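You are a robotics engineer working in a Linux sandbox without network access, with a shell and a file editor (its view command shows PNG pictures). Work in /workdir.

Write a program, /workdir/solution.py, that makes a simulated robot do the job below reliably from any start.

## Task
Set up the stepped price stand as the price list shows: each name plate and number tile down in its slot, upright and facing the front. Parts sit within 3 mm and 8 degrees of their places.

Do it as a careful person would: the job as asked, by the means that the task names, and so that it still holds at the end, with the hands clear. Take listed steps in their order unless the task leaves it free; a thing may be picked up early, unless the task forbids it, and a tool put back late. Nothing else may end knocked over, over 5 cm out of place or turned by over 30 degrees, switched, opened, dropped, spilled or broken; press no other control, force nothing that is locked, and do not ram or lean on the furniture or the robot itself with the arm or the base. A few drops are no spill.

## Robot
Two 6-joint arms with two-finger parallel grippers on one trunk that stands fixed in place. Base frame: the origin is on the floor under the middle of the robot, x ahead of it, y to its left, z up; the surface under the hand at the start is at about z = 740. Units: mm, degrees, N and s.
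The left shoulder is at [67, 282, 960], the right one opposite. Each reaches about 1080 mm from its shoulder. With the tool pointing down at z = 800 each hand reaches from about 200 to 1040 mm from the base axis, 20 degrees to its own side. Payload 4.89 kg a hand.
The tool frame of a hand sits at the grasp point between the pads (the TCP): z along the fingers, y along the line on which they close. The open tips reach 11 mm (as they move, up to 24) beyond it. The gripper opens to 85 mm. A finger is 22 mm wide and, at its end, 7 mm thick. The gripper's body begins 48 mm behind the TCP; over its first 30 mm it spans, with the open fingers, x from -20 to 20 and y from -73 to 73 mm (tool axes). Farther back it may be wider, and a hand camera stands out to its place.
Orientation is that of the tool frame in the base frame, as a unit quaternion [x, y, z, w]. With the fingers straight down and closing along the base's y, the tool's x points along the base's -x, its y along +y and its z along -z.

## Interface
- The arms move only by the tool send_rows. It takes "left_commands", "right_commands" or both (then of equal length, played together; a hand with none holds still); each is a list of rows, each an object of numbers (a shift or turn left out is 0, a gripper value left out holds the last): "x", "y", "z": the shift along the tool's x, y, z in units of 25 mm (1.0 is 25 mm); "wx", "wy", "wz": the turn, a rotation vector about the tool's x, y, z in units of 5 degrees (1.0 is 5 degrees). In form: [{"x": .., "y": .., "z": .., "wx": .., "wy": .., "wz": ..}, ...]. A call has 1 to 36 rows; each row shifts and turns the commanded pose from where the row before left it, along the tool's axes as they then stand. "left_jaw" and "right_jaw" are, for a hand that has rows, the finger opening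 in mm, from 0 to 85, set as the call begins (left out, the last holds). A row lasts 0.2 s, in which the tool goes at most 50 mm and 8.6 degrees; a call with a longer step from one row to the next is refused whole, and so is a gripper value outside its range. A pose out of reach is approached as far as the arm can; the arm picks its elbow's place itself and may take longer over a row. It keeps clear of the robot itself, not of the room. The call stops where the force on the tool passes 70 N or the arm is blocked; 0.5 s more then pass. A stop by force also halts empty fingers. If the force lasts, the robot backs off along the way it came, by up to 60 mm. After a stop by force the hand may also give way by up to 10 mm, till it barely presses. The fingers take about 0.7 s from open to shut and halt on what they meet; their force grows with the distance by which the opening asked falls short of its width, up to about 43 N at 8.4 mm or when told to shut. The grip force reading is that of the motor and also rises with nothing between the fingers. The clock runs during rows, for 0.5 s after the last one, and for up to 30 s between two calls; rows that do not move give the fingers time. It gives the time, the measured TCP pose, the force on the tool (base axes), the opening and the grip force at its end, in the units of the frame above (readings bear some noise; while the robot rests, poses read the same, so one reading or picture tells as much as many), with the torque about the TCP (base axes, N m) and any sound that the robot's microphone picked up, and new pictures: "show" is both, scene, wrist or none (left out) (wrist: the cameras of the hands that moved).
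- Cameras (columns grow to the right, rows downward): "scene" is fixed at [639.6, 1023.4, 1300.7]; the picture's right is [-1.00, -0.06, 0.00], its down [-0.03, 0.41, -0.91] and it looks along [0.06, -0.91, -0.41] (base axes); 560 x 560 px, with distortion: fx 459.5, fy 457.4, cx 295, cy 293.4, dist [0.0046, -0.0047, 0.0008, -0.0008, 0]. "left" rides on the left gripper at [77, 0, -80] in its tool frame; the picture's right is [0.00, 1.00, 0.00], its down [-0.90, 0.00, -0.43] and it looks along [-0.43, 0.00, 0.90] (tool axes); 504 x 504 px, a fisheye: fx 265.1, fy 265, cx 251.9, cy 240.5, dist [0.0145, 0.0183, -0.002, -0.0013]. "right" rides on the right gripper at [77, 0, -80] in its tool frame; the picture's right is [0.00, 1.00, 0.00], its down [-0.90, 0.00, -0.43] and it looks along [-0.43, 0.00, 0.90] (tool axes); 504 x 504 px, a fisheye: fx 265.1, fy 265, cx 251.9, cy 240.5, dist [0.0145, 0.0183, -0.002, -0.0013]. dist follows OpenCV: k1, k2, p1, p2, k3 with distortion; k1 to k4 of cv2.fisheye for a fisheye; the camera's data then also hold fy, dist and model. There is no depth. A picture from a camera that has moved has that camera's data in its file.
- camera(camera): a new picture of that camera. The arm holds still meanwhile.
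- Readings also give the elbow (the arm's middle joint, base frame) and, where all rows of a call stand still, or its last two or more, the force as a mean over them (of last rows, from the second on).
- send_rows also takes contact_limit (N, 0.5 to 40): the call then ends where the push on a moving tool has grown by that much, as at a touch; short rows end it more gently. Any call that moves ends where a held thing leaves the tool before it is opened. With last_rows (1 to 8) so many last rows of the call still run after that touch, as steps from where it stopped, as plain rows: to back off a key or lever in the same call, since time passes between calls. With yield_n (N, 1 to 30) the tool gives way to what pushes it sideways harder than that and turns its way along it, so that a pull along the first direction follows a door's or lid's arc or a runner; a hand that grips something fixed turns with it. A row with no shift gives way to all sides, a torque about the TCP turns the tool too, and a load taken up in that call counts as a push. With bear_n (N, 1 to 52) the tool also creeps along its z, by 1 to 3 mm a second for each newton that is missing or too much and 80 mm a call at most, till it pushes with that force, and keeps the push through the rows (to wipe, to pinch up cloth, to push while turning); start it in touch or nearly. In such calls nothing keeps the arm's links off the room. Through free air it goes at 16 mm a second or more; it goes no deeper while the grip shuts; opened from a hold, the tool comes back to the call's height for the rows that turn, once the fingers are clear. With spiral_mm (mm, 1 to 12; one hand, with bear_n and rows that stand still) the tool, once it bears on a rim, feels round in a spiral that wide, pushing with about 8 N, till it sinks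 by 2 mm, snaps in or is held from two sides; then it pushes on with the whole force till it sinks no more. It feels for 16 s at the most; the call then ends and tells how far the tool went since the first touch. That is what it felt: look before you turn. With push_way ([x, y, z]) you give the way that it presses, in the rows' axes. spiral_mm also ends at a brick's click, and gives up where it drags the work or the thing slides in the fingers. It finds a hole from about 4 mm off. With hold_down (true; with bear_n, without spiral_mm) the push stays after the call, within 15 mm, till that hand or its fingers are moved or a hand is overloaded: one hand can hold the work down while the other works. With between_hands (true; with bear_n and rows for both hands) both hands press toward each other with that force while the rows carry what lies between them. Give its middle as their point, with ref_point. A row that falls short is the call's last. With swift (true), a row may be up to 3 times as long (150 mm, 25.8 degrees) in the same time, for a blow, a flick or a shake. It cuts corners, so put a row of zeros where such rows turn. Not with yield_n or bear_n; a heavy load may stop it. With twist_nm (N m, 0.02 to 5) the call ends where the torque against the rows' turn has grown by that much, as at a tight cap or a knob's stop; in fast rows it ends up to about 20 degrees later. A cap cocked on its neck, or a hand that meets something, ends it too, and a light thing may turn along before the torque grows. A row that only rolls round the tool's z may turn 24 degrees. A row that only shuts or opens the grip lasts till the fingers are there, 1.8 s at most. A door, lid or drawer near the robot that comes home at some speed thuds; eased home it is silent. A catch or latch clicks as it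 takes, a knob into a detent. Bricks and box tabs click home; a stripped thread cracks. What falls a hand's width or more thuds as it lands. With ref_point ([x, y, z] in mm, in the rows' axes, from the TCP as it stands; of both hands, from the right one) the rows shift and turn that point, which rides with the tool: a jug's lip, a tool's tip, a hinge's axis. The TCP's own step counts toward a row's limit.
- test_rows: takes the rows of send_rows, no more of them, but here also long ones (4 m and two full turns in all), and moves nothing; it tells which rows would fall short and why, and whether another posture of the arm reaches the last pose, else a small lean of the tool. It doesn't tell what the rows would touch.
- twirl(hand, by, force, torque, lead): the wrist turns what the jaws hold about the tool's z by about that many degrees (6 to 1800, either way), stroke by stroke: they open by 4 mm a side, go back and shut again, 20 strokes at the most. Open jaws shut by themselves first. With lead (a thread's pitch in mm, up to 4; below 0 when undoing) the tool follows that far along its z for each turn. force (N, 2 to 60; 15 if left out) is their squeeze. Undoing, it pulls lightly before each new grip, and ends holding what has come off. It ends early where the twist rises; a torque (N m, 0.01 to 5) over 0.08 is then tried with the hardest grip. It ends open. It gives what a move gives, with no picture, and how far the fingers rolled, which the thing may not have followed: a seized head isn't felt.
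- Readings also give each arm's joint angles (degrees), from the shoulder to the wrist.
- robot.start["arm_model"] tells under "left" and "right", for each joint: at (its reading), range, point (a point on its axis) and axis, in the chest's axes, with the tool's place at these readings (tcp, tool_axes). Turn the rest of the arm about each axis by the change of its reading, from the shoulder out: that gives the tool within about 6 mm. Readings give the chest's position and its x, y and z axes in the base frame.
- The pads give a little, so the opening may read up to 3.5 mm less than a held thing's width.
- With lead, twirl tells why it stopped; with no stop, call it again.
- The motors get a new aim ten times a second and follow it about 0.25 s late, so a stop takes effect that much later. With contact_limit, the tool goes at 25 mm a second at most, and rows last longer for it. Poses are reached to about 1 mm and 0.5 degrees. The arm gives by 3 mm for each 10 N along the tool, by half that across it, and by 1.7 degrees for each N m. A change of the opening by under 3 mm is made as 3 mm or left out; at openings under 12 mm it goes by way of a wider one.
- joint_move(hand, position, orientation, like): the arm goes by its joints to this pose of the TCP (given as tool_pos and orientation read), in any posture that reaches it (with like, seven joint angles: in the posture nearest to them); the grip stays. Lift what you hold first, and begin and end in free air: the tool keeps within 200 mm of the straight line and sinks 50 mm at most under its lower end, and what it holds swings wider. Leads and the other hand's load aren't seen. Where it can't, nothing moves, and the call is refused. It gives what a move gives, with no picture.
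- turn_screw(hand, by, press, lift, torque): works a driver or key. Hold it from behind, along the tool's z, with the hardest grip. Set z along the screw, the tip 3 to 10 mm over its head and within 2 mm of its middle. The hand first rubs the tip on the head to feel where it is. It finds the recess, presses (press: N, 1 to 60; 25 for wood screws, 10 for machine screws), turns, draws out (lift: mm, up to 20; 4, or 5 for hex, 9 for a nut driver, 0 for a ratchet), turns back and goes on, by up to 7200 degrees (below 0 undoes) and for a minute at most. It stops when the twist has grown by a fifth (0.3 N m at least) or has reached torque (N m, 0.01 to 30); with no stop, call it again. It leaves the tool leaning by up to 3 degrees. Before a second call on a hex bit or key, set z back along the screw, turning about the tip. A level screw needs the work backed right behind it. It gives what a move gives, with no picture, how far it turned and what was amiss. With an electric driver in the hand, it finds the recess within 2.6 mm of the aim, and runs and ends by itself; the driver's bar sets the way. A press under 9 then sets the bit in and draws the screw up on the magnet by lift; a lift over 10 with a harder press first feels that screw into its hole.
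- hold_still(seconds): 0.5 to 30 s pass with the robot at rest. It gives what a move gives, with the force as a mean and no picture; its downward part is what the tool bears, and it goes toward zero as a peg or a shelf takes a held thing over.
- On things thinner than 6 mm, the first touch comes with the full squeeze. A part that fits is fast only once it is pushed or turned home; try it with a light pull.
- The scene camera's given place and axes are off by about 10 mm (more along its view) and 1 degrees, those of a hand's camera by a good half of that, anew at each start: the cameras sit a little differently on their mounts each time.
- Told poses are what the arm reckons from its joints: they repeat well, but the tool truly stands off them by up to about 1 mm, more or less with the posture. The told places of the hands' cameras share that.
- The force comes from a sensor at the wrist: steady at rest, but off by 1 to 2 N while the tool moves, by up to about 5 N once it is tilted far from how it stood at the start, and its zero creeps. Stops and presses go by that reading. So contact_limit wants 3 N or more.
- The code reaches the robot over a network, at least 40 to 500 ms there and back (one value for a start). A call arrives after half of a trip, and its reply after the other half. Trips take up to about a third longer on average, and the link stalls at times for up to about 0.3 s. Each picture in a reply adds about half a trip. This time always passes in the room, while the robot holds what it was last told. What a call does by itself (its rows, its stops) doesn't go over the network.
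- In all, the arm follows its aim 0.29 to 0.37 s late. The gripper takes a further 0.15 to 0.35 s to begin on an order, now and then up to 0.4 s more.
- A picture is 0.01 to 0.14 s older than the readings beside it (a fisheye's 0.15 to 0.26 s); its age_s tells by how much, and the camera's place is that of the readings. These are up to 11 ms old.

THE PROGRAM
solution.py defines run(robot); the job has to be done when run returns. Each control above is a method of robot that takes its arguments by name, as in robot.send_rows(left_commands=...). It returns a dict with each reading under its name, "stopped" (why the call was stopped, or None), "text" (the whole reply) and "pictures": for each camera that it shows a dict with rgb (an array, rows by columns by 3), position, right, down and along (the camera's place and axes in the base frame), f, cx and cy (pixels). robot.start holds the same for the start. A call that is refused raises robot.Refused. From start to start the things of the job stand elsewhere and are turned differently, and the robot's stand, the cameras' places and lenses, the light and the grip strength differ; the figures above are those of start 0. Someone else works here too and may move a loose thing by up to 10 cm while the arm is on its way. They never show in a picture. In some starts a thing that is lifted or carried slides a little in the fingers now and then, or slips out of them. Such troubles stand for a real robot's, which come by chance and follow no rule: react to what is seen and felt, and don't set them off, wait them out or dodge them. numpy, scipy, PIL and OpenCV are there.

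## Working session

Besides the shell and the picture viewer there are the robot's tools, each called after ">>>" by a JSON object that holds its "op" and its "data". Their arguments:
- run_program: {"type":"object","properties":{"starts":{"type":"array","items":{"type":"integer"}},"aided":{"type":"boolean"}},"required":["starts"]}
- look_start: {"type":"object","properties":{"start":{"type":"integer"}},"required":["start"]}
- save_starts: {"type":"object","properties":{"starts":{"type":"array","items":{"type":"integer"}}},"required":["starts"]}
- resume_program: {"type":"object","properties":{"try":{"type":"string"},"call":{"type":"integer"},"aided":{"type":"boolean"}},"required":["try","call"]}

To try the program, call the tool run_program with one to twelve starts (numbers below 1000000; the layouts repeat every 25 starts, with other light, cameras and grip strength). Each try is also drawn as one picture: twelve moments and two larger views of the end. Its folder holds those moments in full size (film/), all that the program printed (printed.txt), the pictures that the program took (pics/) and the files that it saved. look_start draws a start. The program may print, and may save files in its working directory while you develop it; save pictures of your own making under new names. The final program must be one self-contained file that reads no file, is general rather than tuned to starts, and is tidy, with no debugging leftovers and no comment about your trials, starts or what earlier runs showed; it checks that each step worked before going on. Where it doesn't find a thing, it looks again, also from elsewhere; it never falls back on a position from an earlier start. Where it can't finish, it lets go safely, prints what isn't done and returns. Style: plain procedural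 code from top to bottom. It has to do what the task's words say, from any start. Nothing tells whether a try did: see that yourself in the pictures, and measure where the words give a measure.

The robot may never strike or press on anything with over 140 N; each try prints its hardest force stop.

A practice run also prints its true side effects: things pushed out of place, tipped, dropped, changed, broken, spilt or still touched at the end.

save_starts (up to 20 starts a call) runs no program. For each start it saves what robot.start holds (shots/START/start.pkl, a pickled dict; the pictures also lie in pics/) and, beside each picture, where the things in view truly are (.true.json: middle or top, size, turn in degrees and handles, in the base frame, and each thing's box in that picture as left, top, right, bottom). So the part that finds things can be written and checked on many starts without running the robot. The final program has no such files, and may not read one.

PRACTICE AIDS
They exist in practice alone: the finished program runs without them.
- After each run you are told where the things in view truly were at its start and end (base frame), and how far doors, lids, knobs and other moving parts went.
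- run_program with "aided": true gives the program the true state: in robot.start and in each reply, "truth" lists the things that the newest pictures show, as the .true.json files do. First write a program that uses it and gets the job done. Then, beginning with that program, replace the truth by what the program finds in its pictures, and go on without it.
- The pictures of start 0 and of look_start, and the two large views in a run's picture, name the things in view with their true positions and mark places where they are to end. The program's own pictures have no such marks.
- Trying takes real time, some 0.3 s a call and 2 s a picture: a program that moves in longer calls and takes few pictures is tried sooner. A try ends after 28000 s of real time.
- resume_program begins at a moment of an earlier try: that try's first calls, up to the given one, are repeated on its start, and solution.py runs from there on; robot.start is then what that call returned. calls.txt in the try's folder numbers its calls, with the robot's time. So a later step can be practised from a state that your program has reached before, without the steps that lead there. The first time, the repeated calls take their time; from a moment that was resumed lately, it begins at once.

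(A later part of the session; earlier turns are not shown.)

```bash
cd /workdir; ls; ls src dev tmp runs; wc -l src/*; cat src/a_model.py
```

```text
dev
pics
runs
shots
solution.py
src
start0
tmp
dev:
base.py
e1.py
e2.py
e3.py
e4.py

runs:
003_start7
004_start0
005_start0
006_start1
006_start17
006_start21
006_start24
006_start26
006_start6
007_start18
007_start21
007_start23
007_start31
007_start42
007_start46
007_start49
007_start51
007_start56
007_start67
007_start71
007_start74
008_start21

src:
a_model.py
b_vision.py

tmp:
a.png
b.png
cam.py
fitgeo.py
he8.npy
reach.py
sc0.png
sc1.png
sc2.png
sheet.py
t1.py
t2.py
t3.py
t4.py
t5.py
v.npy
  360 src/a_model.py
  247 src/b_vision.py
  607 total
"""Set up the stepped price stand as the price list shows.

The stand, the two racks, the list and the parts are modelled as boxes, whose
outlines are fitted to the pictures of the hand cameras. The print on each part
is matched with the cells of the list. Each part is then gripped, carried,
measured in the fingers and pushed into its slot. A part that gets lost is
looked for, stood up in a rack slot if need be, and set again.

Units are mm, degrees and N. A pose is a 4 x 4 matrix; a box is a pose whose
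axes are scaled by its half sizes. A node is a dict with a "parent" (a node or
None) and a pose "local" in that parent. Seen from its front, a thing has x to
the right, y to the back and z up.
"""
import itertools

import cv2
import numpy as np
from numpy.linalg import inv, norm
from scipy.linalg import block_diag
from scipy.optimize import linear_sum_assignment
from scipy.sparse.csgraph import dijkstra
from scipy.spatial.transform import Rotation

TABLE = 740.0
UP = np.array([0.0, 0.0, 1.0])

# Half sizes of the parts, and the measures of what holds them.
TILE = (15.0, 3.0, 26.0)
PLATE = (56.0, 3.0, 26.0)
STAND_COLUMNS = ((-84.5, PLATE), (5.5, TILE), (41.5, TILE), (89.5, TILE), (125.5, TILE))
STAND_ROWS = 4
RACK_ROWS = (-90.0, 0.0, 90.0)
RACK_HALF = 135.0
RACK_TOP = 18.0

# Arm: upper arm, forearm, sideways offset and length of the wrist, wrist to TCP.
UPPER_ARM, FOREARM, WRIST_OFFSET, WRIST_LINK, HAND = 425.0, 392.0, 134.0, 100.0, 242.0
CAMERA_PLACE, CAMERA_TILT = (76.8, 0.0, -79.5), 25.53

# Colours, and for each the mix of R, G and B in which it outshines its surroundings.
BLACK, WHITE, YELLOW, WOOD, UNKNOWN = range(5)
CHANNELS = np.array([[-0.33, -0.34, -0.33], [0.0, 0.3, 0.7], [0.0, 0.7, -1.0], [0.8, 0.0, -0.8]], np.float32)


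# ---------------------------------------------------------------- geometry

def frame(position=(0, 0, 0), turn=(0, 0, 0)):
    """Pose(s) from position(s) and rotation vector(s)."""
    position, turn = np.broadcast_arrays(np.asarray(position, float), np.asarray(turn, float))
    pose = np.zeros(position.shape[:-1] + (4, 4))
    axes = Rotation.from_rotvec(np.radians(turn).reshape(-1, 3)).as_matrix()
    pose[..., :3, :3] = axes.reshape(position.shape + (3,))
    pose[..., :3, 3] = position
    pose[..., 3, 3] = 1.0
    return pose


def turned(axis, angle):
    """Pose(s) turned about the x (0), y (1) or z (2) axis."""
    return frame(turn=np.multiply.outer(angle, np.eye(3)[axis]))


def twist(pose):
    """The shift and the rotation vector of a pose, as six numbers."""
    return np.r_[pose[:3, 3], Rotation.from_matrix(pose[:3, :3]).as_rotvec(degrees=True)]


def blend(start, end, share):
    """Pose(s) part of the way from start to end."""
    change = np.multiply.outer(share, twist(inv(start) @ end))
    return start @ frame(change[..., :3], change[..., 3:])


def raised(pose, height):
    return frame((0, 0, height)) @ pose


def yaw_of(pose):
    return np.degrees(np.arctan2(pose[1, 0], pose[0, 0]))


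def on_table(pose):
    """The same place and heading, level and at the table's height."""
    return frame((pose[0, 3], pose[1, 3], TABLE), (0, 0, yaw_of(pose)))


def pointing_down(position, yaw, tilt=0.0):
    """Tool pose with the camera on the side of yaw and the fingers swung away from it by tilt."""
    return frame(position) @ turned(2, yaw) @ turned(1, tilt) @ turned(0, 180.0)


def apply(pose, points):
    return points @ np.swapaxes(pose[..., :3, :3], -1, -2) + pose[..., None, :3, 3]


def unit(vectors):
    return vectors / np.maximum(norm(vectors, axis=-1, keepdims=True), 1e-9)


def dot(first, second):
    return np.sum(first * second, axis=-1)


def pose_of(node):
    return node["local"] if node["parent"] is None else pose_of(node["parent"]) @ node["local"]


def box(centre, half, turn=(0, 0, 0)):
    return frame(centre, turn) @ np.diag([*half, 1.0])


def grown(boxes, margin):
    """Boxes with the margin (one, or one for each) added on all sides."""
    result = boxes.copy()
    result[..., :3, :3] *= 1 + np.reshape(margin, (-1, 1, 1)) / norm(boxes[..., :3, :3], axis=-2, keepdims=True)
    return result


def clearance(groups, obstacles, enough):
    """Gap between each group of boxes and the obstacles (below 0: overlap), capped at enough."""
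    gaps = np.full(len(groups), float(enough))
    spans = np.abs(groups[..., :3, :3]).sum(-1) + enough
    for other in obstacles:
        offset = groups[..., :3, 3] - other[:3, 3]
        near = np.nonzero(np.all(np.abs(offset) < spans + np.abs(other[:3, :3]).sum(-1), axis=-1))
        if len(near[0]):
            own = groups[near][:, :3, :3]
            first = unit(np.swapaxes(own, 1, 2))
            second = np.broadcast_to(unit(other[:3, :3].T), first.shape)
            crossed = unit(np.cross(first[:, :, None], second[:, None]).reshape(-1, 9, 3) + 1e-6)
            axes = np.concatenate([first, second, crossed], axis=1)
            apart = np.abs(dot(axes, offset[near][:, None]))
            apart -= np.abs(axes @ own).sum(-1) + np.abs(axes @ other[:3, :3]).sum(-1)
            np.minimum.at(gaps, near[0], apart.max(1))
    return gaps


def ray_hits(eye, rays, boxes):
    """Distance at which each ray (columns) enters each box (rows), inf where it misses."""
    to_box = inv(boxes)
    origin = (to_box[:, :3, :3] @ eye + to_box[:, :3, 3])[..., None].astype(np.float32)
    slope = 1 / (to_box[:, :3, :3] @ rays.T + 1e-12).astype(np.float32)
    middle, half = -origin * slope, np.abs(slope)
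    enter, leave = (middle - half).max(1), (middle + half).min(1)
    return np.where((enter < leave) & (enter > 25), enter, np.inf)


# ---------------------------------------------------------------- the things

def edge_samples(pose, half, sides, colour, flat=False, slot=-1):
    """Points along edges of a box, or of a flat mark on a surface.

    A row holds: point, direction, the normals of the two faces that meet
    there, colour, flat, number of the slot whose rim it is.
    """
    rows = []
    axes = pose[:3, :3].T
    for along, first, first_sign, second, second_sign in sides:
        count = max(2, round(1.4 * half[along] ** 0.5))
        for share in (np.arange(count) + 0.5) / count * 2 - 1:
            point = (pose[:3, 3] + axes[along] * share * (half[along] - 0.8)
                     + axes[first] * first_sign * half[first] + axes[second] * second_sign * half[second])
            rows.append([*point, *axes[along], *axes[first] * first_sign, *axes[second] * second_sign,
                         colour, flat, slot])
    return np.array(rows)


def mark_edges(pose, half, colour, slot=-1):
    sides = [(along, 2, 1, 1 - along, sign) for along in (0, 1) for sign in (-1, 1)]
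    return edge_samples(pose, (*half, 0.0), sides, colour, True, slot)


def make_body(name, solids, marks=()):
    """A node with boxes, given as (box, colour), and the edges by which it is recognised."""
    boxes = np.array([solid for solid, _ in solids])
    sides = [(along, (along + 1) % 3, one, (along + 2) % 3, two)
             for along in range(3) for one in (-1, 1) for two in (-1, 1)]
    edges = list(marks)
    for solid, colour in solids:
        if colour != UNKNOWN:
            half = norm(solid[:3, :3], axis=0)
            samples = edge_samples(solid / [*half, 1], half, sides, colour)
            touched = np.all(np.abs(apply(inv(boxes), samples[:, :3])) < 1.001, axis=-1).sum(0)
            edges.append(samples[touched == 1])
    return {"name": name, "parent": None, "local": None, "boxes": boxes, "slots": [],
            "colours": np.array([colour for _, colour in solids]), "edges": np.vstack(edges)}


def make_holder(name, solids, mouths, depth, play):
    """A body with slots; mouths holds (middle of the opening, size of the part)."""
    rims = [mark_edges(frame(np.subtract(mouth, UP)), (size[0] + play, 3.6), BLACK, number)
            for number, (mouth, size) in enumerate(mouths)]
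    holder = make_body(name, solids, rims)
    for mouth, size in mouths:
        holder["slots"].append({"parent": holder, "local": frame(mouth + UP * (size[2] - depth)),
                                "size": size, "depth": depth, "part": None})
    return holder


def make_stand():
    solids, mouths = [], []
    for row in range(STAND_ROWS):
        top, line = 28.0 + 32 * row, -77.2 + 45 * row
        solids.append((box((0, -67.5 + 45 * row, top / 2), (152, 22.5, top / 2)), BLACK))
        solids.append((box((65.5, line, top + 7), (4.6, 2.3, 7)), WHITE))
        mouths += [((x, line, top), size) for x, size in STAND_COLUMNS]
    return make_holder("stand", solids, mouths, 16.0, 0.7)


def make_rack(kind, size, colour, columns, pitch):
    """A wooden rack with a part in each slot."""
    board = box((0, 0, RACK_TOP / 2), (RACK_HALF, RACK_HALF, RACK_TOP / 2))
    mouths = [((pitch * (column - (columns - 1) / 2), y, RACK_TOP), size)
              for y in RACK_ROWS for column in range(columns)]
    rack = make_holder(kind + " rack", [(board, WOOD)], mouths, 12.0, 2.0)
    for slot in rack["slots"]:
        part = make_body(kind, [(box((0, 0, 0), size), colour)])
        part.update(size=size, slot=None, ink=None)
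        attach(part, rack, slot["local"], slot)
    return rack


def make_price_list():
    """A leaning board with one cell for each slot of the stand, in the same order."""
    sheet = frame((0, 0, 5), (62, 0, 0))
    cells = [(sheet @ frame((1.235 * x, 45 + 57 * row, 0)), (1.235 * size[0], 25.0))
             for row in range(STAND_ROWS) for x, size in STAND_COLUMNS]
    marks = [mark_edges(pose, half, YELLOW if half[0] > 30 else WHITE) for pose, half in cells]
    marks.append(mark_edges(sheet @ frame((0, 130.5, 0)), (192, 117), BLACK))
    solids = [(sheet @ box((0, 152, -6), (208, 152, 6)), UNKNOWN), (box((0, 170, 75), (208, 80, 75)), UNKNOWN)]
    return dict(make_body("price list", solids, marks), cells=cells)


def attach(part, parent, local, slot=None):
    """Note where a part now is: in a slot, in a hand, loose (no parent) or lost (no pose)."""
    if part["slot"] is not None:
        part["slot"]["part"] = None
    part.update(parent=parent, local=local, slot=slot)
    if slot is not None:
        slot["part"] = part


def parts_in(holder):
    return [slot["part"] for slot in holder["slots"] if slot["part"] is not None]


def is_located(node):
    return node["local"] is not None and (node["parent"] is None or is_located(node["parent"]))


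def known_boxes(world, without=None):
    """Boxes and colours of the table and of all that has been located."""
    bodies = [body for body in world["fixtures"] + world["parts"] if body is not without and is_located(body)]
    boxes = [box((0, 0, TABLE - 50), (3000, 3000, 50))[None]] + [pose_of(body) @ body["boxes"] for body in bodies]
    return np.concatenate(boxes), np.concatenate([[-1]] + [body["colours"] for body in bodies])


def open_edges(body):
    """A body's edge samples without the rims of its filled slots."""
    filled = [number for number, slot in enumerate(body["slots"]) if slot["part"] is not None]
    return body["edges"][~np.isin(body["edges"][:, 14], filled)]


def moved_edges(pose, edges):
    vectors = edges[:, :12].reshape(-1, 4, 3) @ pose[:3, :3].T
    vectors[:, 0] += pose[:3, 3]
    return np.hstack([vectors.reshape(-1, 12), edges[:, 12:]])


def outward(edges):
    return unit(edges[:, 9:12] + edges[:, 6:9] * (1 - edges[:, 13:14]))


def on_outline(edges, eyes):
    """Which samples lie on the outline, or on a mark that faces the eye(s)."""
    first = eyes @ edges[:, 6:9].T - dot(edges[:, :3], edges[:, 6:9])
    second = eyes @ edges[:, 9:12].T - dot(edges[:, :3], edges[:, 9:12])
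    third = eyes @ edges[:, 3:6].T - dot(edges[:, :3], edges[:, 3:6])
    return np.where(edges[:, 13] > 0, first > 0.55 * np.hypot(second, third), first * second < 0)


# ---------------------------------------------------------------- the robot's shape

def camera_mount():
    return frame(CAMERA_PLACE) @ turned(1, -CAMERA_TILT) @ turned(2, 90.0)


def make_arm(start, name, side):
    """An arm is also the node of its tool."""
    base = np.add(start["chest position"], start["arm_model"][name]["point"][0])
    return {"name": name, "side": side, "base": base, "parent": None, "local": None, "aim": None, "jaw": 85.0,
            "mount": {"local": camera_mount()}, "calibrated": False, "parked": False, "part": None}


def tip_reach(jaw):
    """How far the finger tips stand beyond the TCP."""
    return np.sqrt(57.5 ** 2 - (jaw / 2 - 5.7) ** 2) - 33.1


def hand_boxes(jaw, safety=0.0):
    """The gripper and its camera in the tool frame; safety adds room, the more the farther from the tips."""
    def bar(start, end, width, thickness):
        span = np.subtract(end, start)
        return box((0, *np.add(start, end) / 2), (width, norm(span) / 2 + thickness, thickness),
                   (np.degrees(np.arctan2(span[1], span[0])), 0, 0))

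    tip, pad = tip_reach(jaw), jaw / 2
    crank = np.radians(39 - 46 * jaw / 85)
    pieces = [(box((0, 0, -74), (20, 40, 27)), 4), (box((0, 0, -205), (39, 39, 107)), 6),
              (box((-45, 0, -100), (11, 16, 20)), 5), (box((57, 0, -112), (20, 7, 6), (0, -CAMERA_TILT, 0)), 5),
              (box((83, 0, -96), (13, 13, 13), (0, -CAMERA_TILT, 0)), 5)]
    for side in (-1, 1):
        knuckle, pin = (side * (pad + 7.5), tip - 44.5), (side * (pad + 25.5), tip - 51)
        pieces += [(box((0, side * (pad + 3.6), tip - 18.7), (11, 3.6, 18.7)), 0.5),
                   (box((0, side * (pad + 9.5), tip - 23), (8, 3, 17)), 1),
                   (bar(knuckle, (side * 13.2, -77.5), 19.5, 6), 1.5), (bar(knuckle, pin, 14, 6), 1.5),
                   (bar(pin, (side * (30.6 + 31.7 * np.cos(crank)), -83.5 + 31.7 * np.sin(crank)), 16, 6), 2)]
    return grown(np.array([piece for piece, _ in pieces]), [safety * margin for _, margin in pieces])


def solve_arm(arm, tools):
    """For tool poses: the reach to spare, the wrist's angles and the boxes of the arm's links."""
    sideways, fingers = tools[:, :3, 0], tools[:, :3, 2]
    wrist = tools[:, :3, 3] - HAND * fingers - arm["base"]
    radius = np.maximum(norm(wrist[:, :2], axis=1), WRIST_OFFSET)
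    heading = np.arctan2(wrist[:, 1], wrist[:, 0]) + arm["side"] * np.arcsin(WRIST_OFFSET / radius)
    ahead = np.column_stack([np.cos(heading), np.sin(heading), 0 * heading])
    across = np.cross(UP, ahead)
    link = unit(np.cross(fingers, across))
    far, high = dot(wrist - WRIST_LINK * link, ahead), wrist[:, 2] - WRIST_LINK * link[:, 2]
    span = np.hypot(far, high)
    heading, pitch, lean, roll = np.degrees([
        heading, np.arctan2(link[:, 2], dot(link, ahead)), np.arcsin(np.clip(dot(fingers, across), -1, 1)),
        np.arctan2(dot(np.cross(link, sideways), fingers), -dot(link, sideways))])
    easy = (far > 140) & (span > 230) & (pitch > -55) & (np.abs(lean) < 58) & (np.abs(roll) < 171)
    spare = np.where(easy, UPPER_ARM + FOREARM - span, -1.0)

    bend = np.arccos(np.clip((UPPER_ARM ** 2 + span ** 2 - FOREARM ** 2) / (2 * UPPER_ARM * span), -1, 1))
    rise = np.arctan2(high, far) + bend
    fall = np.arctan2(high - UPPER_ARM * np.sin(rise), far - UPPER_ARM * np.cos(rise))
    shoulder = frame(arm["base"]) @ turned(2, heading) @ turned(1, -np.degrees(rise))
    elbow = shoulder @ frame((UPPER_ARM, 0, 0)) @ turned(1, np.degrees(rise - fall))
    hub = frame(wrist + arm["base"]) @ turned(2, heading) @ turned(1, -pitch)
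    links = np.stack([shoulder @ box((212, -135 * arm["side"], 0), (275, 70, 62)),
                      elbow @ box((185, 0, 0), (245, 52, 48)), hub @ box((-80, 0, 0), (85, 40, 40)),
                      hub @ box((-WRIST_LINK, 110 * arm["side"], 0), (42, 80, 42))], axis=1)
    return spare, np.column_stack([heading, pitch, lean, roll]), links


def wrist_pose(positions, angles):
    """Tool poses from positions and the wrist's angles as solve_arm gives them."""
    heading, pitch, lean, roll = angles.T
    return frame(positions) @ turned(2, heading) @ turned(1, -pitch) @ turned(0, lean) @ pointing_down(
        (0, 0, 0), 180 + roll)


def arm_boxes(arm):
    return np.concatenate([arm["local"] @ hand_boxes(arm["jaw"], 1.0), solve_arm(arm, arm["local"][None])[2][0]])
```

```bash
cd /workdir; cat src/b_vision.py; cat tmp/t5.py; cat dev/base.py
```

```text
# ---------------------------------------------------------------- pictures

def make_view(world, arm, picture):
    """A picture with all that goes with it; as a node it is the tool's pose at that time."""
    axes = Rotation.from_matrix(np.column_stack([picture["right"], picture["down"], picture["along"]]))
    camera = frame(picture["position"], axes.as_rotvec(degrees=True))
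    return {"parent": None, "local": camera @ inv(camera_mount()), "arm": arm, "lens": picture,
            "rgb": np.asarray(picture["rgb"], np.float32),
            "robot": np.concatenate([arm_boxes(each) for each in world["arms"]])}


def camera_of(view):
    return view["local"] @ view["arm"]["mount"]["local"]


def bent(lens, angle):
    """The fisheye's image radius, in focal lengths, of a ray at this angle to its axis."""
    square = angle * angle
    k1, k2, k3, k4 = (float(k) for k in lens["dist"][:4])
    return angle * (1 + square * (k1 + square * (k2 + square * (k3 + square * k4))))


def to_pixels(lens, points):
    """Pixels of points given in the camera's axes."""
    x, y, z = points[..., 0], points[..., 1], points[..., 2]
    radius = np.sqrt(x * x + y * y) + 1e-6
    scale = bent(lens, np.minimum(np.arctan2(radius, z), 1.5)) / radius
    return np.stack([lens["f"] * scale * x + lens["cx"], lens["fy"] * scale * y + lens["cy"]], axis=-1)


def project(view, points):
    return to_pixels(view["lens"], apply(inv(camera_of(view)), points))


def in_picture(view, pixels, border):
    lens = view["lens"]
    inside = np.all((pixels > border) & (pixels < np.array(view["rgb"].shape[1::-1]) - 1 - border), axis=-1)
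    return inside & (norm(pixels - (lens["cx"], lens["cy"]), axis=-1) < 1.1 * lens["f"] - border)


def sample(image, pixels):
    return cv2.remap(image, pixels.astype(np.float32), None, cv2.INTER_LINEAR, borderMode=cv2.BORDER_REPLICATE)


def unhidden(world, view, points, without=None):
    """Which points the view shows, with nothing known in front of them."""
    eye = camera_of(view)[:3, 3]
    boxes = np.concatenate([known_boxes(world, without)[0], grown(view["robot"], 2.0)])
    free = ray_hits(eye, unit(points - eye), boxes).min(0) > norm(points - eye, axis=1) - 2
    return free & in_picture(view, project(view, points), 2)


# ---------------------------------------------------------------- fine fit of outlines

def visible_edges(world, view, bodies):
    """The edge samples that the view should show clearly, and the number of each one's body."""
    eye = camera_of(view)[:3, 3]
    edges = [moved_edges(pose_of(body), open_edges(body)) for body in bodies]
    owners = np.repeat(np.arange(len(bodies)), [len(each) for each in edges])
    edges = np.vstack(edges)
    keep = on_outline(edges, eye) & in_picture(view, project(view, edges[:, :3]), 8)
    keep &= np.abs(dot(unit(edges[:, :3] - eye), edges[:, 3:6])) < 0.985
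    edges, owners = edges[keep], owners[keep]

    boxes, colours = known_boxes(world)
    beside = edges[:, :3] + outward(edges) * 0.008 * norm(edges[:, :3] - eye, axis=1, keepdims=True) - eye
    hits = ray_hits(eye, unit(beside), boxes)
    keep = hits.min(0) > norm(beside, axis=1) - 4
    keep &= (edges[:, 13] > 0) | (colours[hits.argmin(0)] != edges[:, 12])
    keep &= np.isinf(ray_hits(eye, unit(beside), grown(view["robot"], 1.5)).min(0))
    return edges[keep], owners[keep]


def measure_edges(view, edges, reach):
    """Look across each sample for its edge, up to reach pixels away.

    Gives the offsets in pixels (nan: no edge) and their gradients by the point's position.
    """
    points = edges[:, :3]
    pixels = project(view, points)
    slopes = np.stack([project(view, points + axis) - project(view, points - axis) for axis in np.eye(3) / 2], -1)
    along = unit(np.einsum("nij,nj->ni", slopes, edges[:, 3:6]))
    across = along[:, ::-1] * (1, -1)
    across *= np.sign(np.einsum("ni,nij,nj->n", across, slopes, outward(edges)))[:, None]
    steps = np.arange(-reach - 1.25, reach + 1.3, 0.5)
    line = pixels[:, None] + steps[:, None] * across[:, None]
    rgb = sum(sample(view["rgb"], line + shift * along[:, None]) for shift in (-1.2, 0, 1.2)) / 3
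    profile = dot(rgb, CHANNELS[edges[:, 12].astype(int), None])
    drop = profile[:, :-3] - profile[:, 3:]
    before, middle, after, places = drop[:, :-2], drop[:, 1:-1], drop[:, 2:], steps[1:-4] + 0.75
    needed = 3.0 + 0.06 * rgb[:, 2:-3].mean(-1)
    peaks = (middle >= before) & (middle > after) & (middle > needed)
    merit = peaks * np.sqrt(np.abs(middle) / needed) / (1 + (places / reach) ** 2)
    best = np.arange(len(edges)), merit.argmax(1)
    shift = (after[best] - before[best]) / np.maximum(2 * middle[best] - before[best] - after[best], 1e-3) / 4
    return np.where(peaks[best], places[best[1]] + shift, np.nan), np.einsum("ni,nij->nj", across, slopes)


def spread(*deviations):
    """Covariance of a node's shift and turn, in its own axes."""
    return np.diag(np.square(deviations, dtype=float))


def fit(world, views, bodies, unknowns, reaches):
    """Adjust the unknowns, given as (node, covariance), till the bodies' edges lie on those in the views.

    An unknown may be a body, a body's parent, a view or a camera's mount.
    """
    starts = [node["local"] for node, _ in unknowns]
    prior = block_diag(*[inv(covariance) for _, covariance in unknowns])
    total = np.zeros(len(prior))
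    for reach in reaches:
        rows, misses = [np.zeros((0, len(prior)))], [np.zeros(0)]
        for view in views:
            edges, owners = visible_edges(world, view, bodies)
            if not len(edges):
                continue
            miss, gradient = measure_edges(view, edges, reach)
            blocks = []
            for node, _ in unknowns:
                if node is view or node is view["arm"]["mount"]:
                    pose, effect = view["local"] if node is view else camera_of(view), -1.0
                else:
                    carried = np.array([body is node or body["parent"] is node for body in bodies])
                    pose, effect = pose_of(node) if carried.any() else np.eye(4), carried[owners, None]
                moment = np.radians(np.cross(edges[:, :3] - pose[:3, 3], gradient))
                blocks += [effect * gradient @ pose[:3, :3], effect * moment @ pose[:3, :3]]
            rows.append(np.hstack(blocks)[~np.isnan(miss)])
            misses.append(miss[~np.isnan(miss)])
        rows, misses = np.vstack(rows), np.concatenate(misses)
        step = np.zeros(len(prior))
        for scale in reach * np.array([1, 0.5, 0.3, 0.25, 0.25]):
            weighted = rows.T / (1 + ((misses - rows @ step) / scale) ** 2) / (0.35 * reach) ** 2
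            step = np.linalg.solve(weighted @ rows + prior, weighted @ misses - prior @ total)
        total += step
        for (node, _), start, change in zip(unknowns, starts, total.reshape(-1, 6)):
            node["local"] = start @ frame(change[:3], change[3:])


def agreement(world, views, bodies, tolerance=1.5, least=6):
    """Share of the expected edges that the views show, for the edges' worst direction; None if too few show."""
    found, directions = [np.zeros(0, bool)], [np.zeros(0, int)]
    for view in views:
        edges, _ = visible_edges(world, view, bodies)
        if len(edges):
            found.append(np.abs(measure_edges(view, edges, tolerance + 0.5)[0]) < tolerance)
            directions.append(np.abs(edges[:, 3:6] @ pose_of(bodies[0])[:3, :3]).argmax(1))
    found, directions = np.concatenate(found), np.concatenate(directions)
    if len(found) < least:
        return None
    return min((found[directions == axis].sum() + 6 * found.mean()) / ((directions == axis).sum() + 6)
               for axis in range(3))


# ---------------------------------------------------------------- coarse search

def search_maps(world, view, without=None):
    """For a view: how much each pixel looks like each colour, and how far away the known things are."""
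    red, green, blue = cv2.split(cv2.GaussianBlur(view["rgb"], (0, 0), 0.8) + 12)
    warm = np.log(green / blue)
    looks = np.stack([-np.log(np.maximum(red, blue)) / 0.45, np.log(np.maximum(blue, 1.3 * (red - green))) / 0.3,
                      np.maximum(warm, 0.55) / 0.35, np.minimum(warm, 0.55) / 0.2])

    lens, camera = view["lens"], camera_of(view)
    height, width = red.shape
    pixels = np.stack(np.meshgrid(np.arange(1, width, 3), np.arange(1, height, 3)), axis=-1)
    plane = (pixels - (lens["cx"], lens["cy"])) / (lens["f"], lens["fy"])
    angles = np.linspace(0, 1.5, 200)
    angle = np.interp(norm(plane, axis=-1, keepdims=True), bent(lens, angles), angles)
    rays = np.concatenate([unit(plane) * np.sin(angle), np.cos(angle)], axis=-1).reshape(-1, 3) @ camera[:3, :3].T
    boxes, colours = known_boxes(world, without)
    hits = ray_hits(camera[:3, 3], rays, boxes)
    usable = np.isinf(ray_hits(camera[:3, 3], rays, grown(view["robot"], 2 if view["arm"]["calibrated"] else 7)))
    depth = np.where(usable.all(0) & in_picture(view, pixels, 2).ravel(), hits.min(0), 0)
    depth, colour = (cv2.resize(each.reshape(pixels.shape[:2]).astype(np.float32), (width, height),
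                                interpolation=cv2.INTER_NEAREST) for each in (depth, colours[hits.argmin(0)]))
    taken = np.stack([cv2.dilate(np.uint8(colour == each), np.ones((3, 3))) > 0 for each in range(len(looks))])
    return {"lens": lens, "camera": camera, "looks": looks, "depth": depth, "taken": taken}


def map_index(maps, points):
    """Row and column in the maps of points given in the camera's axes."""
    pixels = np.rint(to_pixels(maps["lens"], points)).astype(np.int32)
    height, width = maps["depth"].shape
    return np.clip(pixels[..., 1], 0, height - 1), np.clip(pixels[..., 0], 0, width - 1)


def outline_scores(all_maps, edges, poses, gap):
    """For each pose, how well its outline parts the thing's colour from others, looking gap mm to either side."""
    scores = np.zeros(len(poses))
    probes = np.concatenate([edges[:, :3] - gap * outward(edges), edges[:, :3] + gap * outward(edges)])
    for maps, first in itertools.product(all_maps, range(0, len(poses), 2000)):
        seen = inv(maps["camera"]) @ poses[first:first + 2000]
        pose, edge = np.nonzero(on_outline(edges, inv(seen)[:, :3, 3]))
        points = apply(seen.astype(np.float32), probes.astype(np.float32))
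        inner, colour = points[pose, edge], edges[edge, 12].astype(int)
        inside, outside = map_index(maps, inner), map_index(maps, points[pose, edge + len(edges)])
        shown = (maps["depth"][inside] > norm(inner, axis=1) - 2 * gap - 4) & (maps["depth"][outside] > 0)
        contrast = np.tanh(maps["looks"][(colour, *inside)] - maps["looks"][(colour, *outside)])
        merit = np.where(maps["taken"][(colour, *inside)], -0.1, contrast - 0.15)
        scores[first:first + 2000] += np.bincount(pose, merit * shown, len(seen))
    return scores


def distinct(poses, scores, count, distance):
    """The best poses that differ from each other by that distance or by a good turn."""
    chosen = []
    scores = scores.copy()
    while len(chosen) < count and np.isfinite(scores.max()):
        best = poses[scores.argmax()]
        chosen.append(best)
        near = norm(poses[:, :3, 3] - best[:3, 3], axis=1) < distance
        scores[near & (np.sum(poses[:, :3, :3] * best[:3, :3], axis=(1, 2)) > 2.85)] = -np.inf
    return np.array(chosen)


def climb(world, all_maps, edges, poses, freedom, gaps):
    """Improve each pose by random steps of freedom times the gap; gives the poses, best first."""
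    for gap in gaps:
        steps = world["random"].normal(size=(len(poses), 40, 6)) * freedom * gap
        steps *= np.linspace(0, 1.3, 40)[:, None]
        tried = poses[:, None] @ frame(steps[..., :3], steps[..., 3:])
        scores = outline_scores(all_maps, edges, tried.reshape(-1, 4, 4), gap).reshape(len(poses), -1)
        poses = tried[np.arange(len(poses)), scores.argmax(1)]
    return distinct(poses, scores.max(1), len(poses), 3 * gaps[-1])


def guess_fixture(world, views, fixture, centre, radius):
    """Likely poses of the stand, a rack or the list within radius of centre, best first."""
    fixture["local"] = None
    all_maps = [search_maps(world, view) for view in views]
    edges = np.vstack([fixture["edges"]] + [moved_edges(part["local"], part["edges"][::3])
                                            for part in parts_in(fixture)])
    edges = edges[edges[:, 14] < 0]
    bold = edges[edges[:, 12] == edges[0, 12]]
    offsets = np.arange(-radius, radius + 1, 30)
    places = np.array([(centre[0] + x, centre[1] + y, TABLE) for x in offsets for y in offsets])
    places = places[(places[:, 0] > 200) & (norm(places[:, :2] - centre[:2], axis=1) <= radius)]
    for other in world["fixtures"]:
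        if is_located(other):
            places = places[norm(places - other["local"][:3, 3], axis=1) > 150]
    poses = (frame(places)[:, None] @ turned(2, np.arange(0, 360, 15))).reshape(-1, 4, 4)
    poses = distinct(poses, outline_scores(all_maps, bold[::3], poses, 20), 16, 70)
    poses = climb(world, all_maps, bold, poses, (0.7, 0.7, 0, 0, 0, 0.3), (16, 12, 10))
    return climb(world, all_maps, edges, poses, (0.7, 0.7, 0, 0, 0, 0.3), (8, 6, 5, 5))


import sys,pickle,json,time
exec(open('src/a_model.py').read()+open('src/b_vision.py').read())
def mkworld(start):
    fx=[make_price_list(),make_rack('plate',PLATE,YELLOW,2,135),make_rack('tile',TILE,WHITE,5,53),make_stand()]
    w={'fixtures':fx,'parts':parts_in(fx[1])+parts_in(fx[2]),'random':np.random.default_rng(0),'arms':[make_arm(start,'left',1),make_arm(start,'right',-1)]}
    setr(w,start);return w
def setr(w,r):
    for a in w['arms']:
        a['local']=frame(r[a['name']+'_tool_pos'],Rotation.from_quat(r[a['name']+'_orientation']).as_rotvec(degrees=True));a['jaw']=r[a['name']+'_gripper_width']
def draw(w,v,bodies,z=2,gain=1.3):
    im=cv2.resize(np.clip(v['rgb']*gain,0,255).astype('u1'),None,fx=z,fy=z,interpolation=cv2.INTER_CUBIC)
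    e,_=visible_edges(w,v,bodies)
    if len(e):
        m,_=measure_edges(v,e,2)
        for p,k in zip(project(v,e[:,:3]),m): cv2.circle(im,tuple(np.rint((p+.5)*z-.5).astype(int)),1,(0,255,0) if abs(k)<1.5 else (255,0,255),-1)
    return im
def sheet(ims,n,f='tmp/a.png'):
    ims=list(ims)
    while len(ims)%n: ims.append(ims[0]*0)
    cv2.imwrite(f,np.vstack([np.hstack(ims[r:r+n]) for r in range(0,len(ims),n)])[:,:,::-1])
def truth(i):
    T=json.load(open(f'shots/{i%25}/pics/000_scene.true.json'))['things'];d={}
    for t in T: d.setdefault(t['name'],frame((*t['centre'][:2],740),(0,0,t['yaw'])))
    return [None,d['burger name plate']@frame((-67.5,0,0)),d['number four tile'],d['stepped price stand']]
if __name__=='__main__':
  for i in range(25):
    s=pickle.load(open(f'shots/{i}/start.pkl','rb'));w=mkworld(s)
    vs=[make_view(w,a,s['pictures'][a['name']]) for a in w['arms']]
    T=truth(i);t0=time.time();o=[]
    for f,t in zip(w['fixtures'],T):
        g=guess_fixture(w,vs,f,np.array([500,100]),900);f['local']=g[0]
        if t is None: o.append(twist(inv(T[2])@g[0])[[0,1,5]].round().astype(int).tolist())
        else: o.append((twist(inv(t)@g[0])[[0,1,5]].round().astype(int).tolist(),int(np.argmin(norm(g[:,:3,3]-t[:3,3],axis=1)>40))))
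    print(i,o,round(time.time()-t0))
import pickle, time
import numpy as np, cv2
from scipy.spatial.transform import Rotation as Rot
UP=np.array([0,0,1.])
LOG=[]
import builtins
_f=open("log.txt","w")
def print(*a): builtins.print(*a,file=_f,flush=True)
class S: pass
def pose(r,h):
    return np.array(r[h+'_tool_pos'],float),Rot.from_quat(r[h+'_orientation']).as_matrix()
def Rz(a): return Rot.from_euler('z',a,degrees=True).as_matrix()
def down(xyaw,tilt=0,roll=0):
    # tool x (camera side) points to xyaw; tilt>0 swings the tip away from the camera side
    R=Rz(xyaw)@np.diag([1.,-1,-1])
    return R@Rot.from_euler('y',-tilt,degrees=True).as_matrix()@Rot.from_euler('x',roll,degrees=True).as_matrix()
def rows(p0,R0,p1,R1,step=40,turn=7):
    w=Rot.from_matrix(R0.T@R1).as_rotvec()
    n=max(1,int(np.ceil(max(np.linalg.norm(p1-p0)/step,np.degrees(np.linalg.norm(w))/turn))))
    out=[]
    for i in range(n):
        R=R0@Rot.from_rotvec(w*i/n).as_matrix()
        d=R.T@(p1-p0)/n/25; a=np.degrees(w)/n/5
        out.append(dict(zip(('x','y','z','wx','wy','wz'),map(float,[*d,*a]))))
    return out
def go(h,p,R=None,step=40,turn=7,jaw=None,quiet=False,**kw):
    p0,R0=pose(S.r,h)
    if R is None: R=R0
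    p=np.array(p,float)
    rs=rows(p0,R0,p,R,step,turn)
    if jaw is not None: kw[h+'_jaw']=jaw
    t=time.time()
    for i in range(0,len(rs),36):
        S.r=S.robot.send_rows(**{h+'_commands':rs[i:i+36]},**kw)
        if S.r['stopped']: break
    p1,R1=pose(S.r,h)
    if not quiet: print('go',h,np.round(p,1),'err',np.round(p1-p,1),np.round(np.degrees(Rot.from_matrix(R1@R.T).as_rotvec()),2),'F',S.r[h+'_force'],'M',S.r[h+'_moment'],'w',S.r[h+'_gripper_width'],S.r['stopped'],'t',S.r['time'],'real %.1f'%(time.time()-t),S.r[h+'_joint angles'])
    return S.r
def snap(h,tag=''):
    t=time.time()
    r=S.robot.camera(camera=h)
    LOG.append((tag,h,r,{k:v for k,v in S.r.items() if k!='pictures'}))
    print('snap',len(LOG)-1,tag,'real %.1f'%(time.time()-t))
    return r
def save():
    pickle.dump(LOG,open('log.pkl','wb'))
def thing(r,n): return [t for t in r['truth'] if t['name'].startswith(n)]
def run(robot):
    S.robot=robot;S.r=robot.start
    try: main(robot)
    finally: save()
```

View /workdir/start0/pics/000_scene.png

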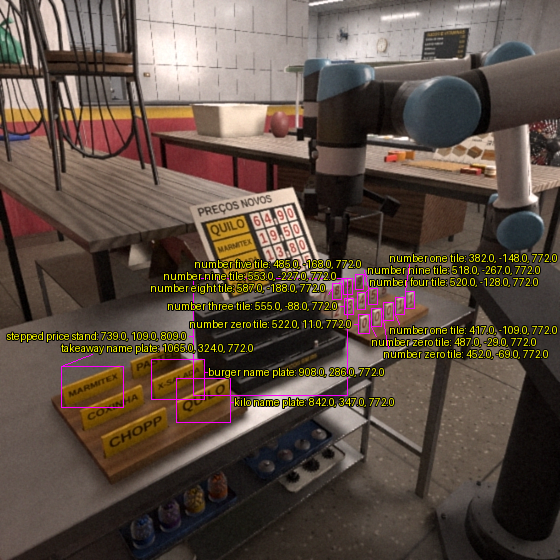

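```bash
cd /workdir; cat dev/e3.py; cat tmp/sheet.py; python3 tmp/sheet.py 008_start21 "[0,1,4,5,8,9,12,13,16]"; cat shots/0/pics/000_scene.true.json | head -c 1500
```

```text
def main(robot):
    h='left'
    SX=[-84.5,5.5,41.5,89.5,125.5]
    T=[robot.start['truth']]
    held=[None]
    def g(p,R=None,tag=None,**kw):
        if tag: kw['show']='wrist'
        r=go(h,p,R,quiet=True,**kw)
        if r['stopped'] and 'as much as' not in r['stopped']: print('  STOP',r['time'],r['stopped'],r[h+'_tool_pos'],r[h+'_gripper_width'])
        for k in r:
            if 'sound' in k or 'heard' in k: print('  SOUND',k,r[k])
        if tag:
            LOG.append((tag,h,r,held[0]))
            new=r['truth']
            if [t['name'] for t in new]!=[t['name'] for t in T[0]]: print('list differs',len(new))
            else:
                for i,(a,b) in enumerate(zip(T[0],new)):
                    if i!=held[0] and (np.linalg.norm(np.array(a['centre'])-b['centre'])>2): print('  MOVED',r['time'],tag,i,a['name'],a['centre'],a['yaw'],b['centre'],b['yaw'],b['tilt'])
                T[0]=new
        return r
    def inhand(i):
        p,R=pose(S.r,h);t=T[0][i];return np.round(R.T@(t['centre']-p),1).tolist(),t['tilt'],S.r[h+'_gripper_width']
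    go('right',[400,-500,1150],down(170),quiet=True)
    for row,col in [(1,0),(2,0),(3,0)]+[(r,c) for r in (1,2,3) for c in (1,2,3,4)]:
        i=1+(3-row)*5+col
        t=T[0][i]
        g(np.array(t['centre'])*[1,1,0]+[0,0,980],down(t['yaw']),'high',jaw=22)
        t=T[0][i];q=np.array(t['centre']);Rq=down(t['yaw'])
        if t['tilt']>8: continue
        g(q+[0,0,70],Rq,'hover')
        t=T[0][i];q=np.array(t['centre']);Rq=down(t['yaw'])
        g(q+[0,0,60],Rq)
        g(q+[0,0,19],Rq,step=10);held[0]=i
        g(q+[0,0,19],Rq,'shut',jaw=0);a=inhand(i)
        g(q+[0,0,52],Rq,step=10)
        g(q*[1,1,0]+[0,0,980],Rq,'up');b=inhand(i)
        def slot():
            st=T[0][0];return np.array(st['centre'])*[1,1,0]+Rz(st['yaw'])@[SX[col],-77+45*row,768+32*row],down(st['yaw'])
        s,R=slot()
        if S.r[h+'_gripper_width']>3: g(s*[1,1,0]+[0,0,980],R)
        if S.r[h+'_gripper_width']>3: g(s+[0,0,54+25],R,'above')
        if S.r[h+'_gripper_width']<3:
            g(pose(S.r,h)[0]*[1,1,0]+[0,0,1000],None,'lost',jaw=85);print('LOST',i,T[0][i]);held[0]=None;continue
        c=inhand(i);s,R=slot()
        off=R@np.array([c[0][0] if abs(c[0][0])>1.2 else 0,0,c[0][2]+26])
        g(s-off+[0,0,4],R,step=12)
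        g(s-off-[0,0,18],R,step=4,contact_limit=16);d=(S.r[h+'_tool_pos']+off-s).round(1)
        if d[2]>-8:
            S.r=robot.send_rows(left_commands=[{}]*3,bear_n=8,spiral_mm=4);print('  spiral',S.r['stopped'],[l for l in S.r['text'].split('\n') if not l.startswith(('left','right','chest'))],(S.r[h+'_tool_pos']+off-s).round(1))
        g(pose(S.r,h)[0],jaw=18)
        g(s*[1,1,0]+[0,0,980],R,'done',step=25)
        print(i,S.r['time'],a,b,c,d,'end',(T[0][i]['centre']-slot()[0]).round(1),T[0][i]['tilt']);held[0]=None
import pickle,sys,cv2,numpy as np
L=pickle.load(open(sys.argv[1]+'/log.pkl','rb'))
idx=eval(sys.argv[2]); n=int(sys.argv[3]) if len(sys.argv)>3 else 3
ims=[]
for i in idx:
    im=cv2.resize(list(L[i][2]['pictures'].values())[0]['rgb'],(504,504)).copy()
    cv2.putText(im,f'{i} {L[i][0]}',(5,20),0,.6,(0,255,0),1); ims.append(im)
while len(ims)%n: ims.append(ims[0]*0)
cv2.imwrite('/workdir/tmp/a.png',np.vstack([np.hstack(ims[r:r+n]) for r in range(0,len(ims),n)])[:,:,::-1])
{"time_s": 0.0, "things": [{"name": "stepped price stand", "centre": [739.0, 109.0, 809.0], "size": [304.0, 180.0, 138.0], "yaw": -136.0, "tilt": 0, "foot_top_z": [740.0, 878.0], "box": [193, 278, 347, 395]}, {"name": "kilo name plate", "centre": [842.0, 347.0, 772.0], "size": [112.0, 6.0, 52.0], "yaw": -133.0, "tilt": 0, "foot_top_z": [746.0, 798.0], "box": [176, 378, 230, 422]}, {"name": "number six tile", "centre": [657.0, -108.0, 772.0], "size": [30.0, 6.0, 52.0], "yaw": -131.0, "tilt": 0, "foot_top_z": [746.0, 798.0]}, {"name": "number four tile", "centre": [520.0, -128.0, 772.0], "size": [30.0, 6.0, 52.0], "yaw": -131.0, "tilt": 0, "foot_top_z": [746.0, 798.0], "box": [357, 292, 365, 309]}, {"name": "number nine tile", "centre": [553.0, -227.0, 772.0], "size": [30.0, 6.0, 52.0],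 "yaw": -131.0, "tilt": 0, "foot_top_z": [746.0, 798.0], "box": [343, 278, 352, 294]}, {"name": "number zero tile", "centre": [522.0, 11.0, 772.0], "size": [30.0, 6.0, 52.0], "yaw": -131.0, "tilt": 0, "foot_top_z": [746.0, 798.0], "box": [358, 314, 369, 333]}, {"name": "takeaway name plate", "centre": [1065.0, 324.0, 772.0], "size": [112.0, 6.0, 52.0], "yaw": -133.0, "tilt": 0, "foot_top_z": [746.0, 798.0], "box": [61, 366, 123, 407]}, {"name": "number one tile", "centre": [417.0, -109.0, 772.0], "size": [30.0, 6.0, 52.0], "yaw": -131.0, "tilt": 0, "foot_top_z": [746.0, 798.0], "box": [395, 297, 404, 314]}, {"name": "number nine tile", "centre": [518.0, -267.0, 772.0], "size": [30.0, 6.0, 52.0], Traceback (most recent call last):
  File "/workdir/tmp/sheet.py", line 2, in <module>
    L=pickle.load(open(sys.argv[1]+'/log.pkl','rb'))
                  ~~~~^^^^^^^^^^^^^^^^^^^^^^^^^^^^^
FileNotFoundError: [Errno 2] No such file or directory: '008_start21/log.pkl'
```

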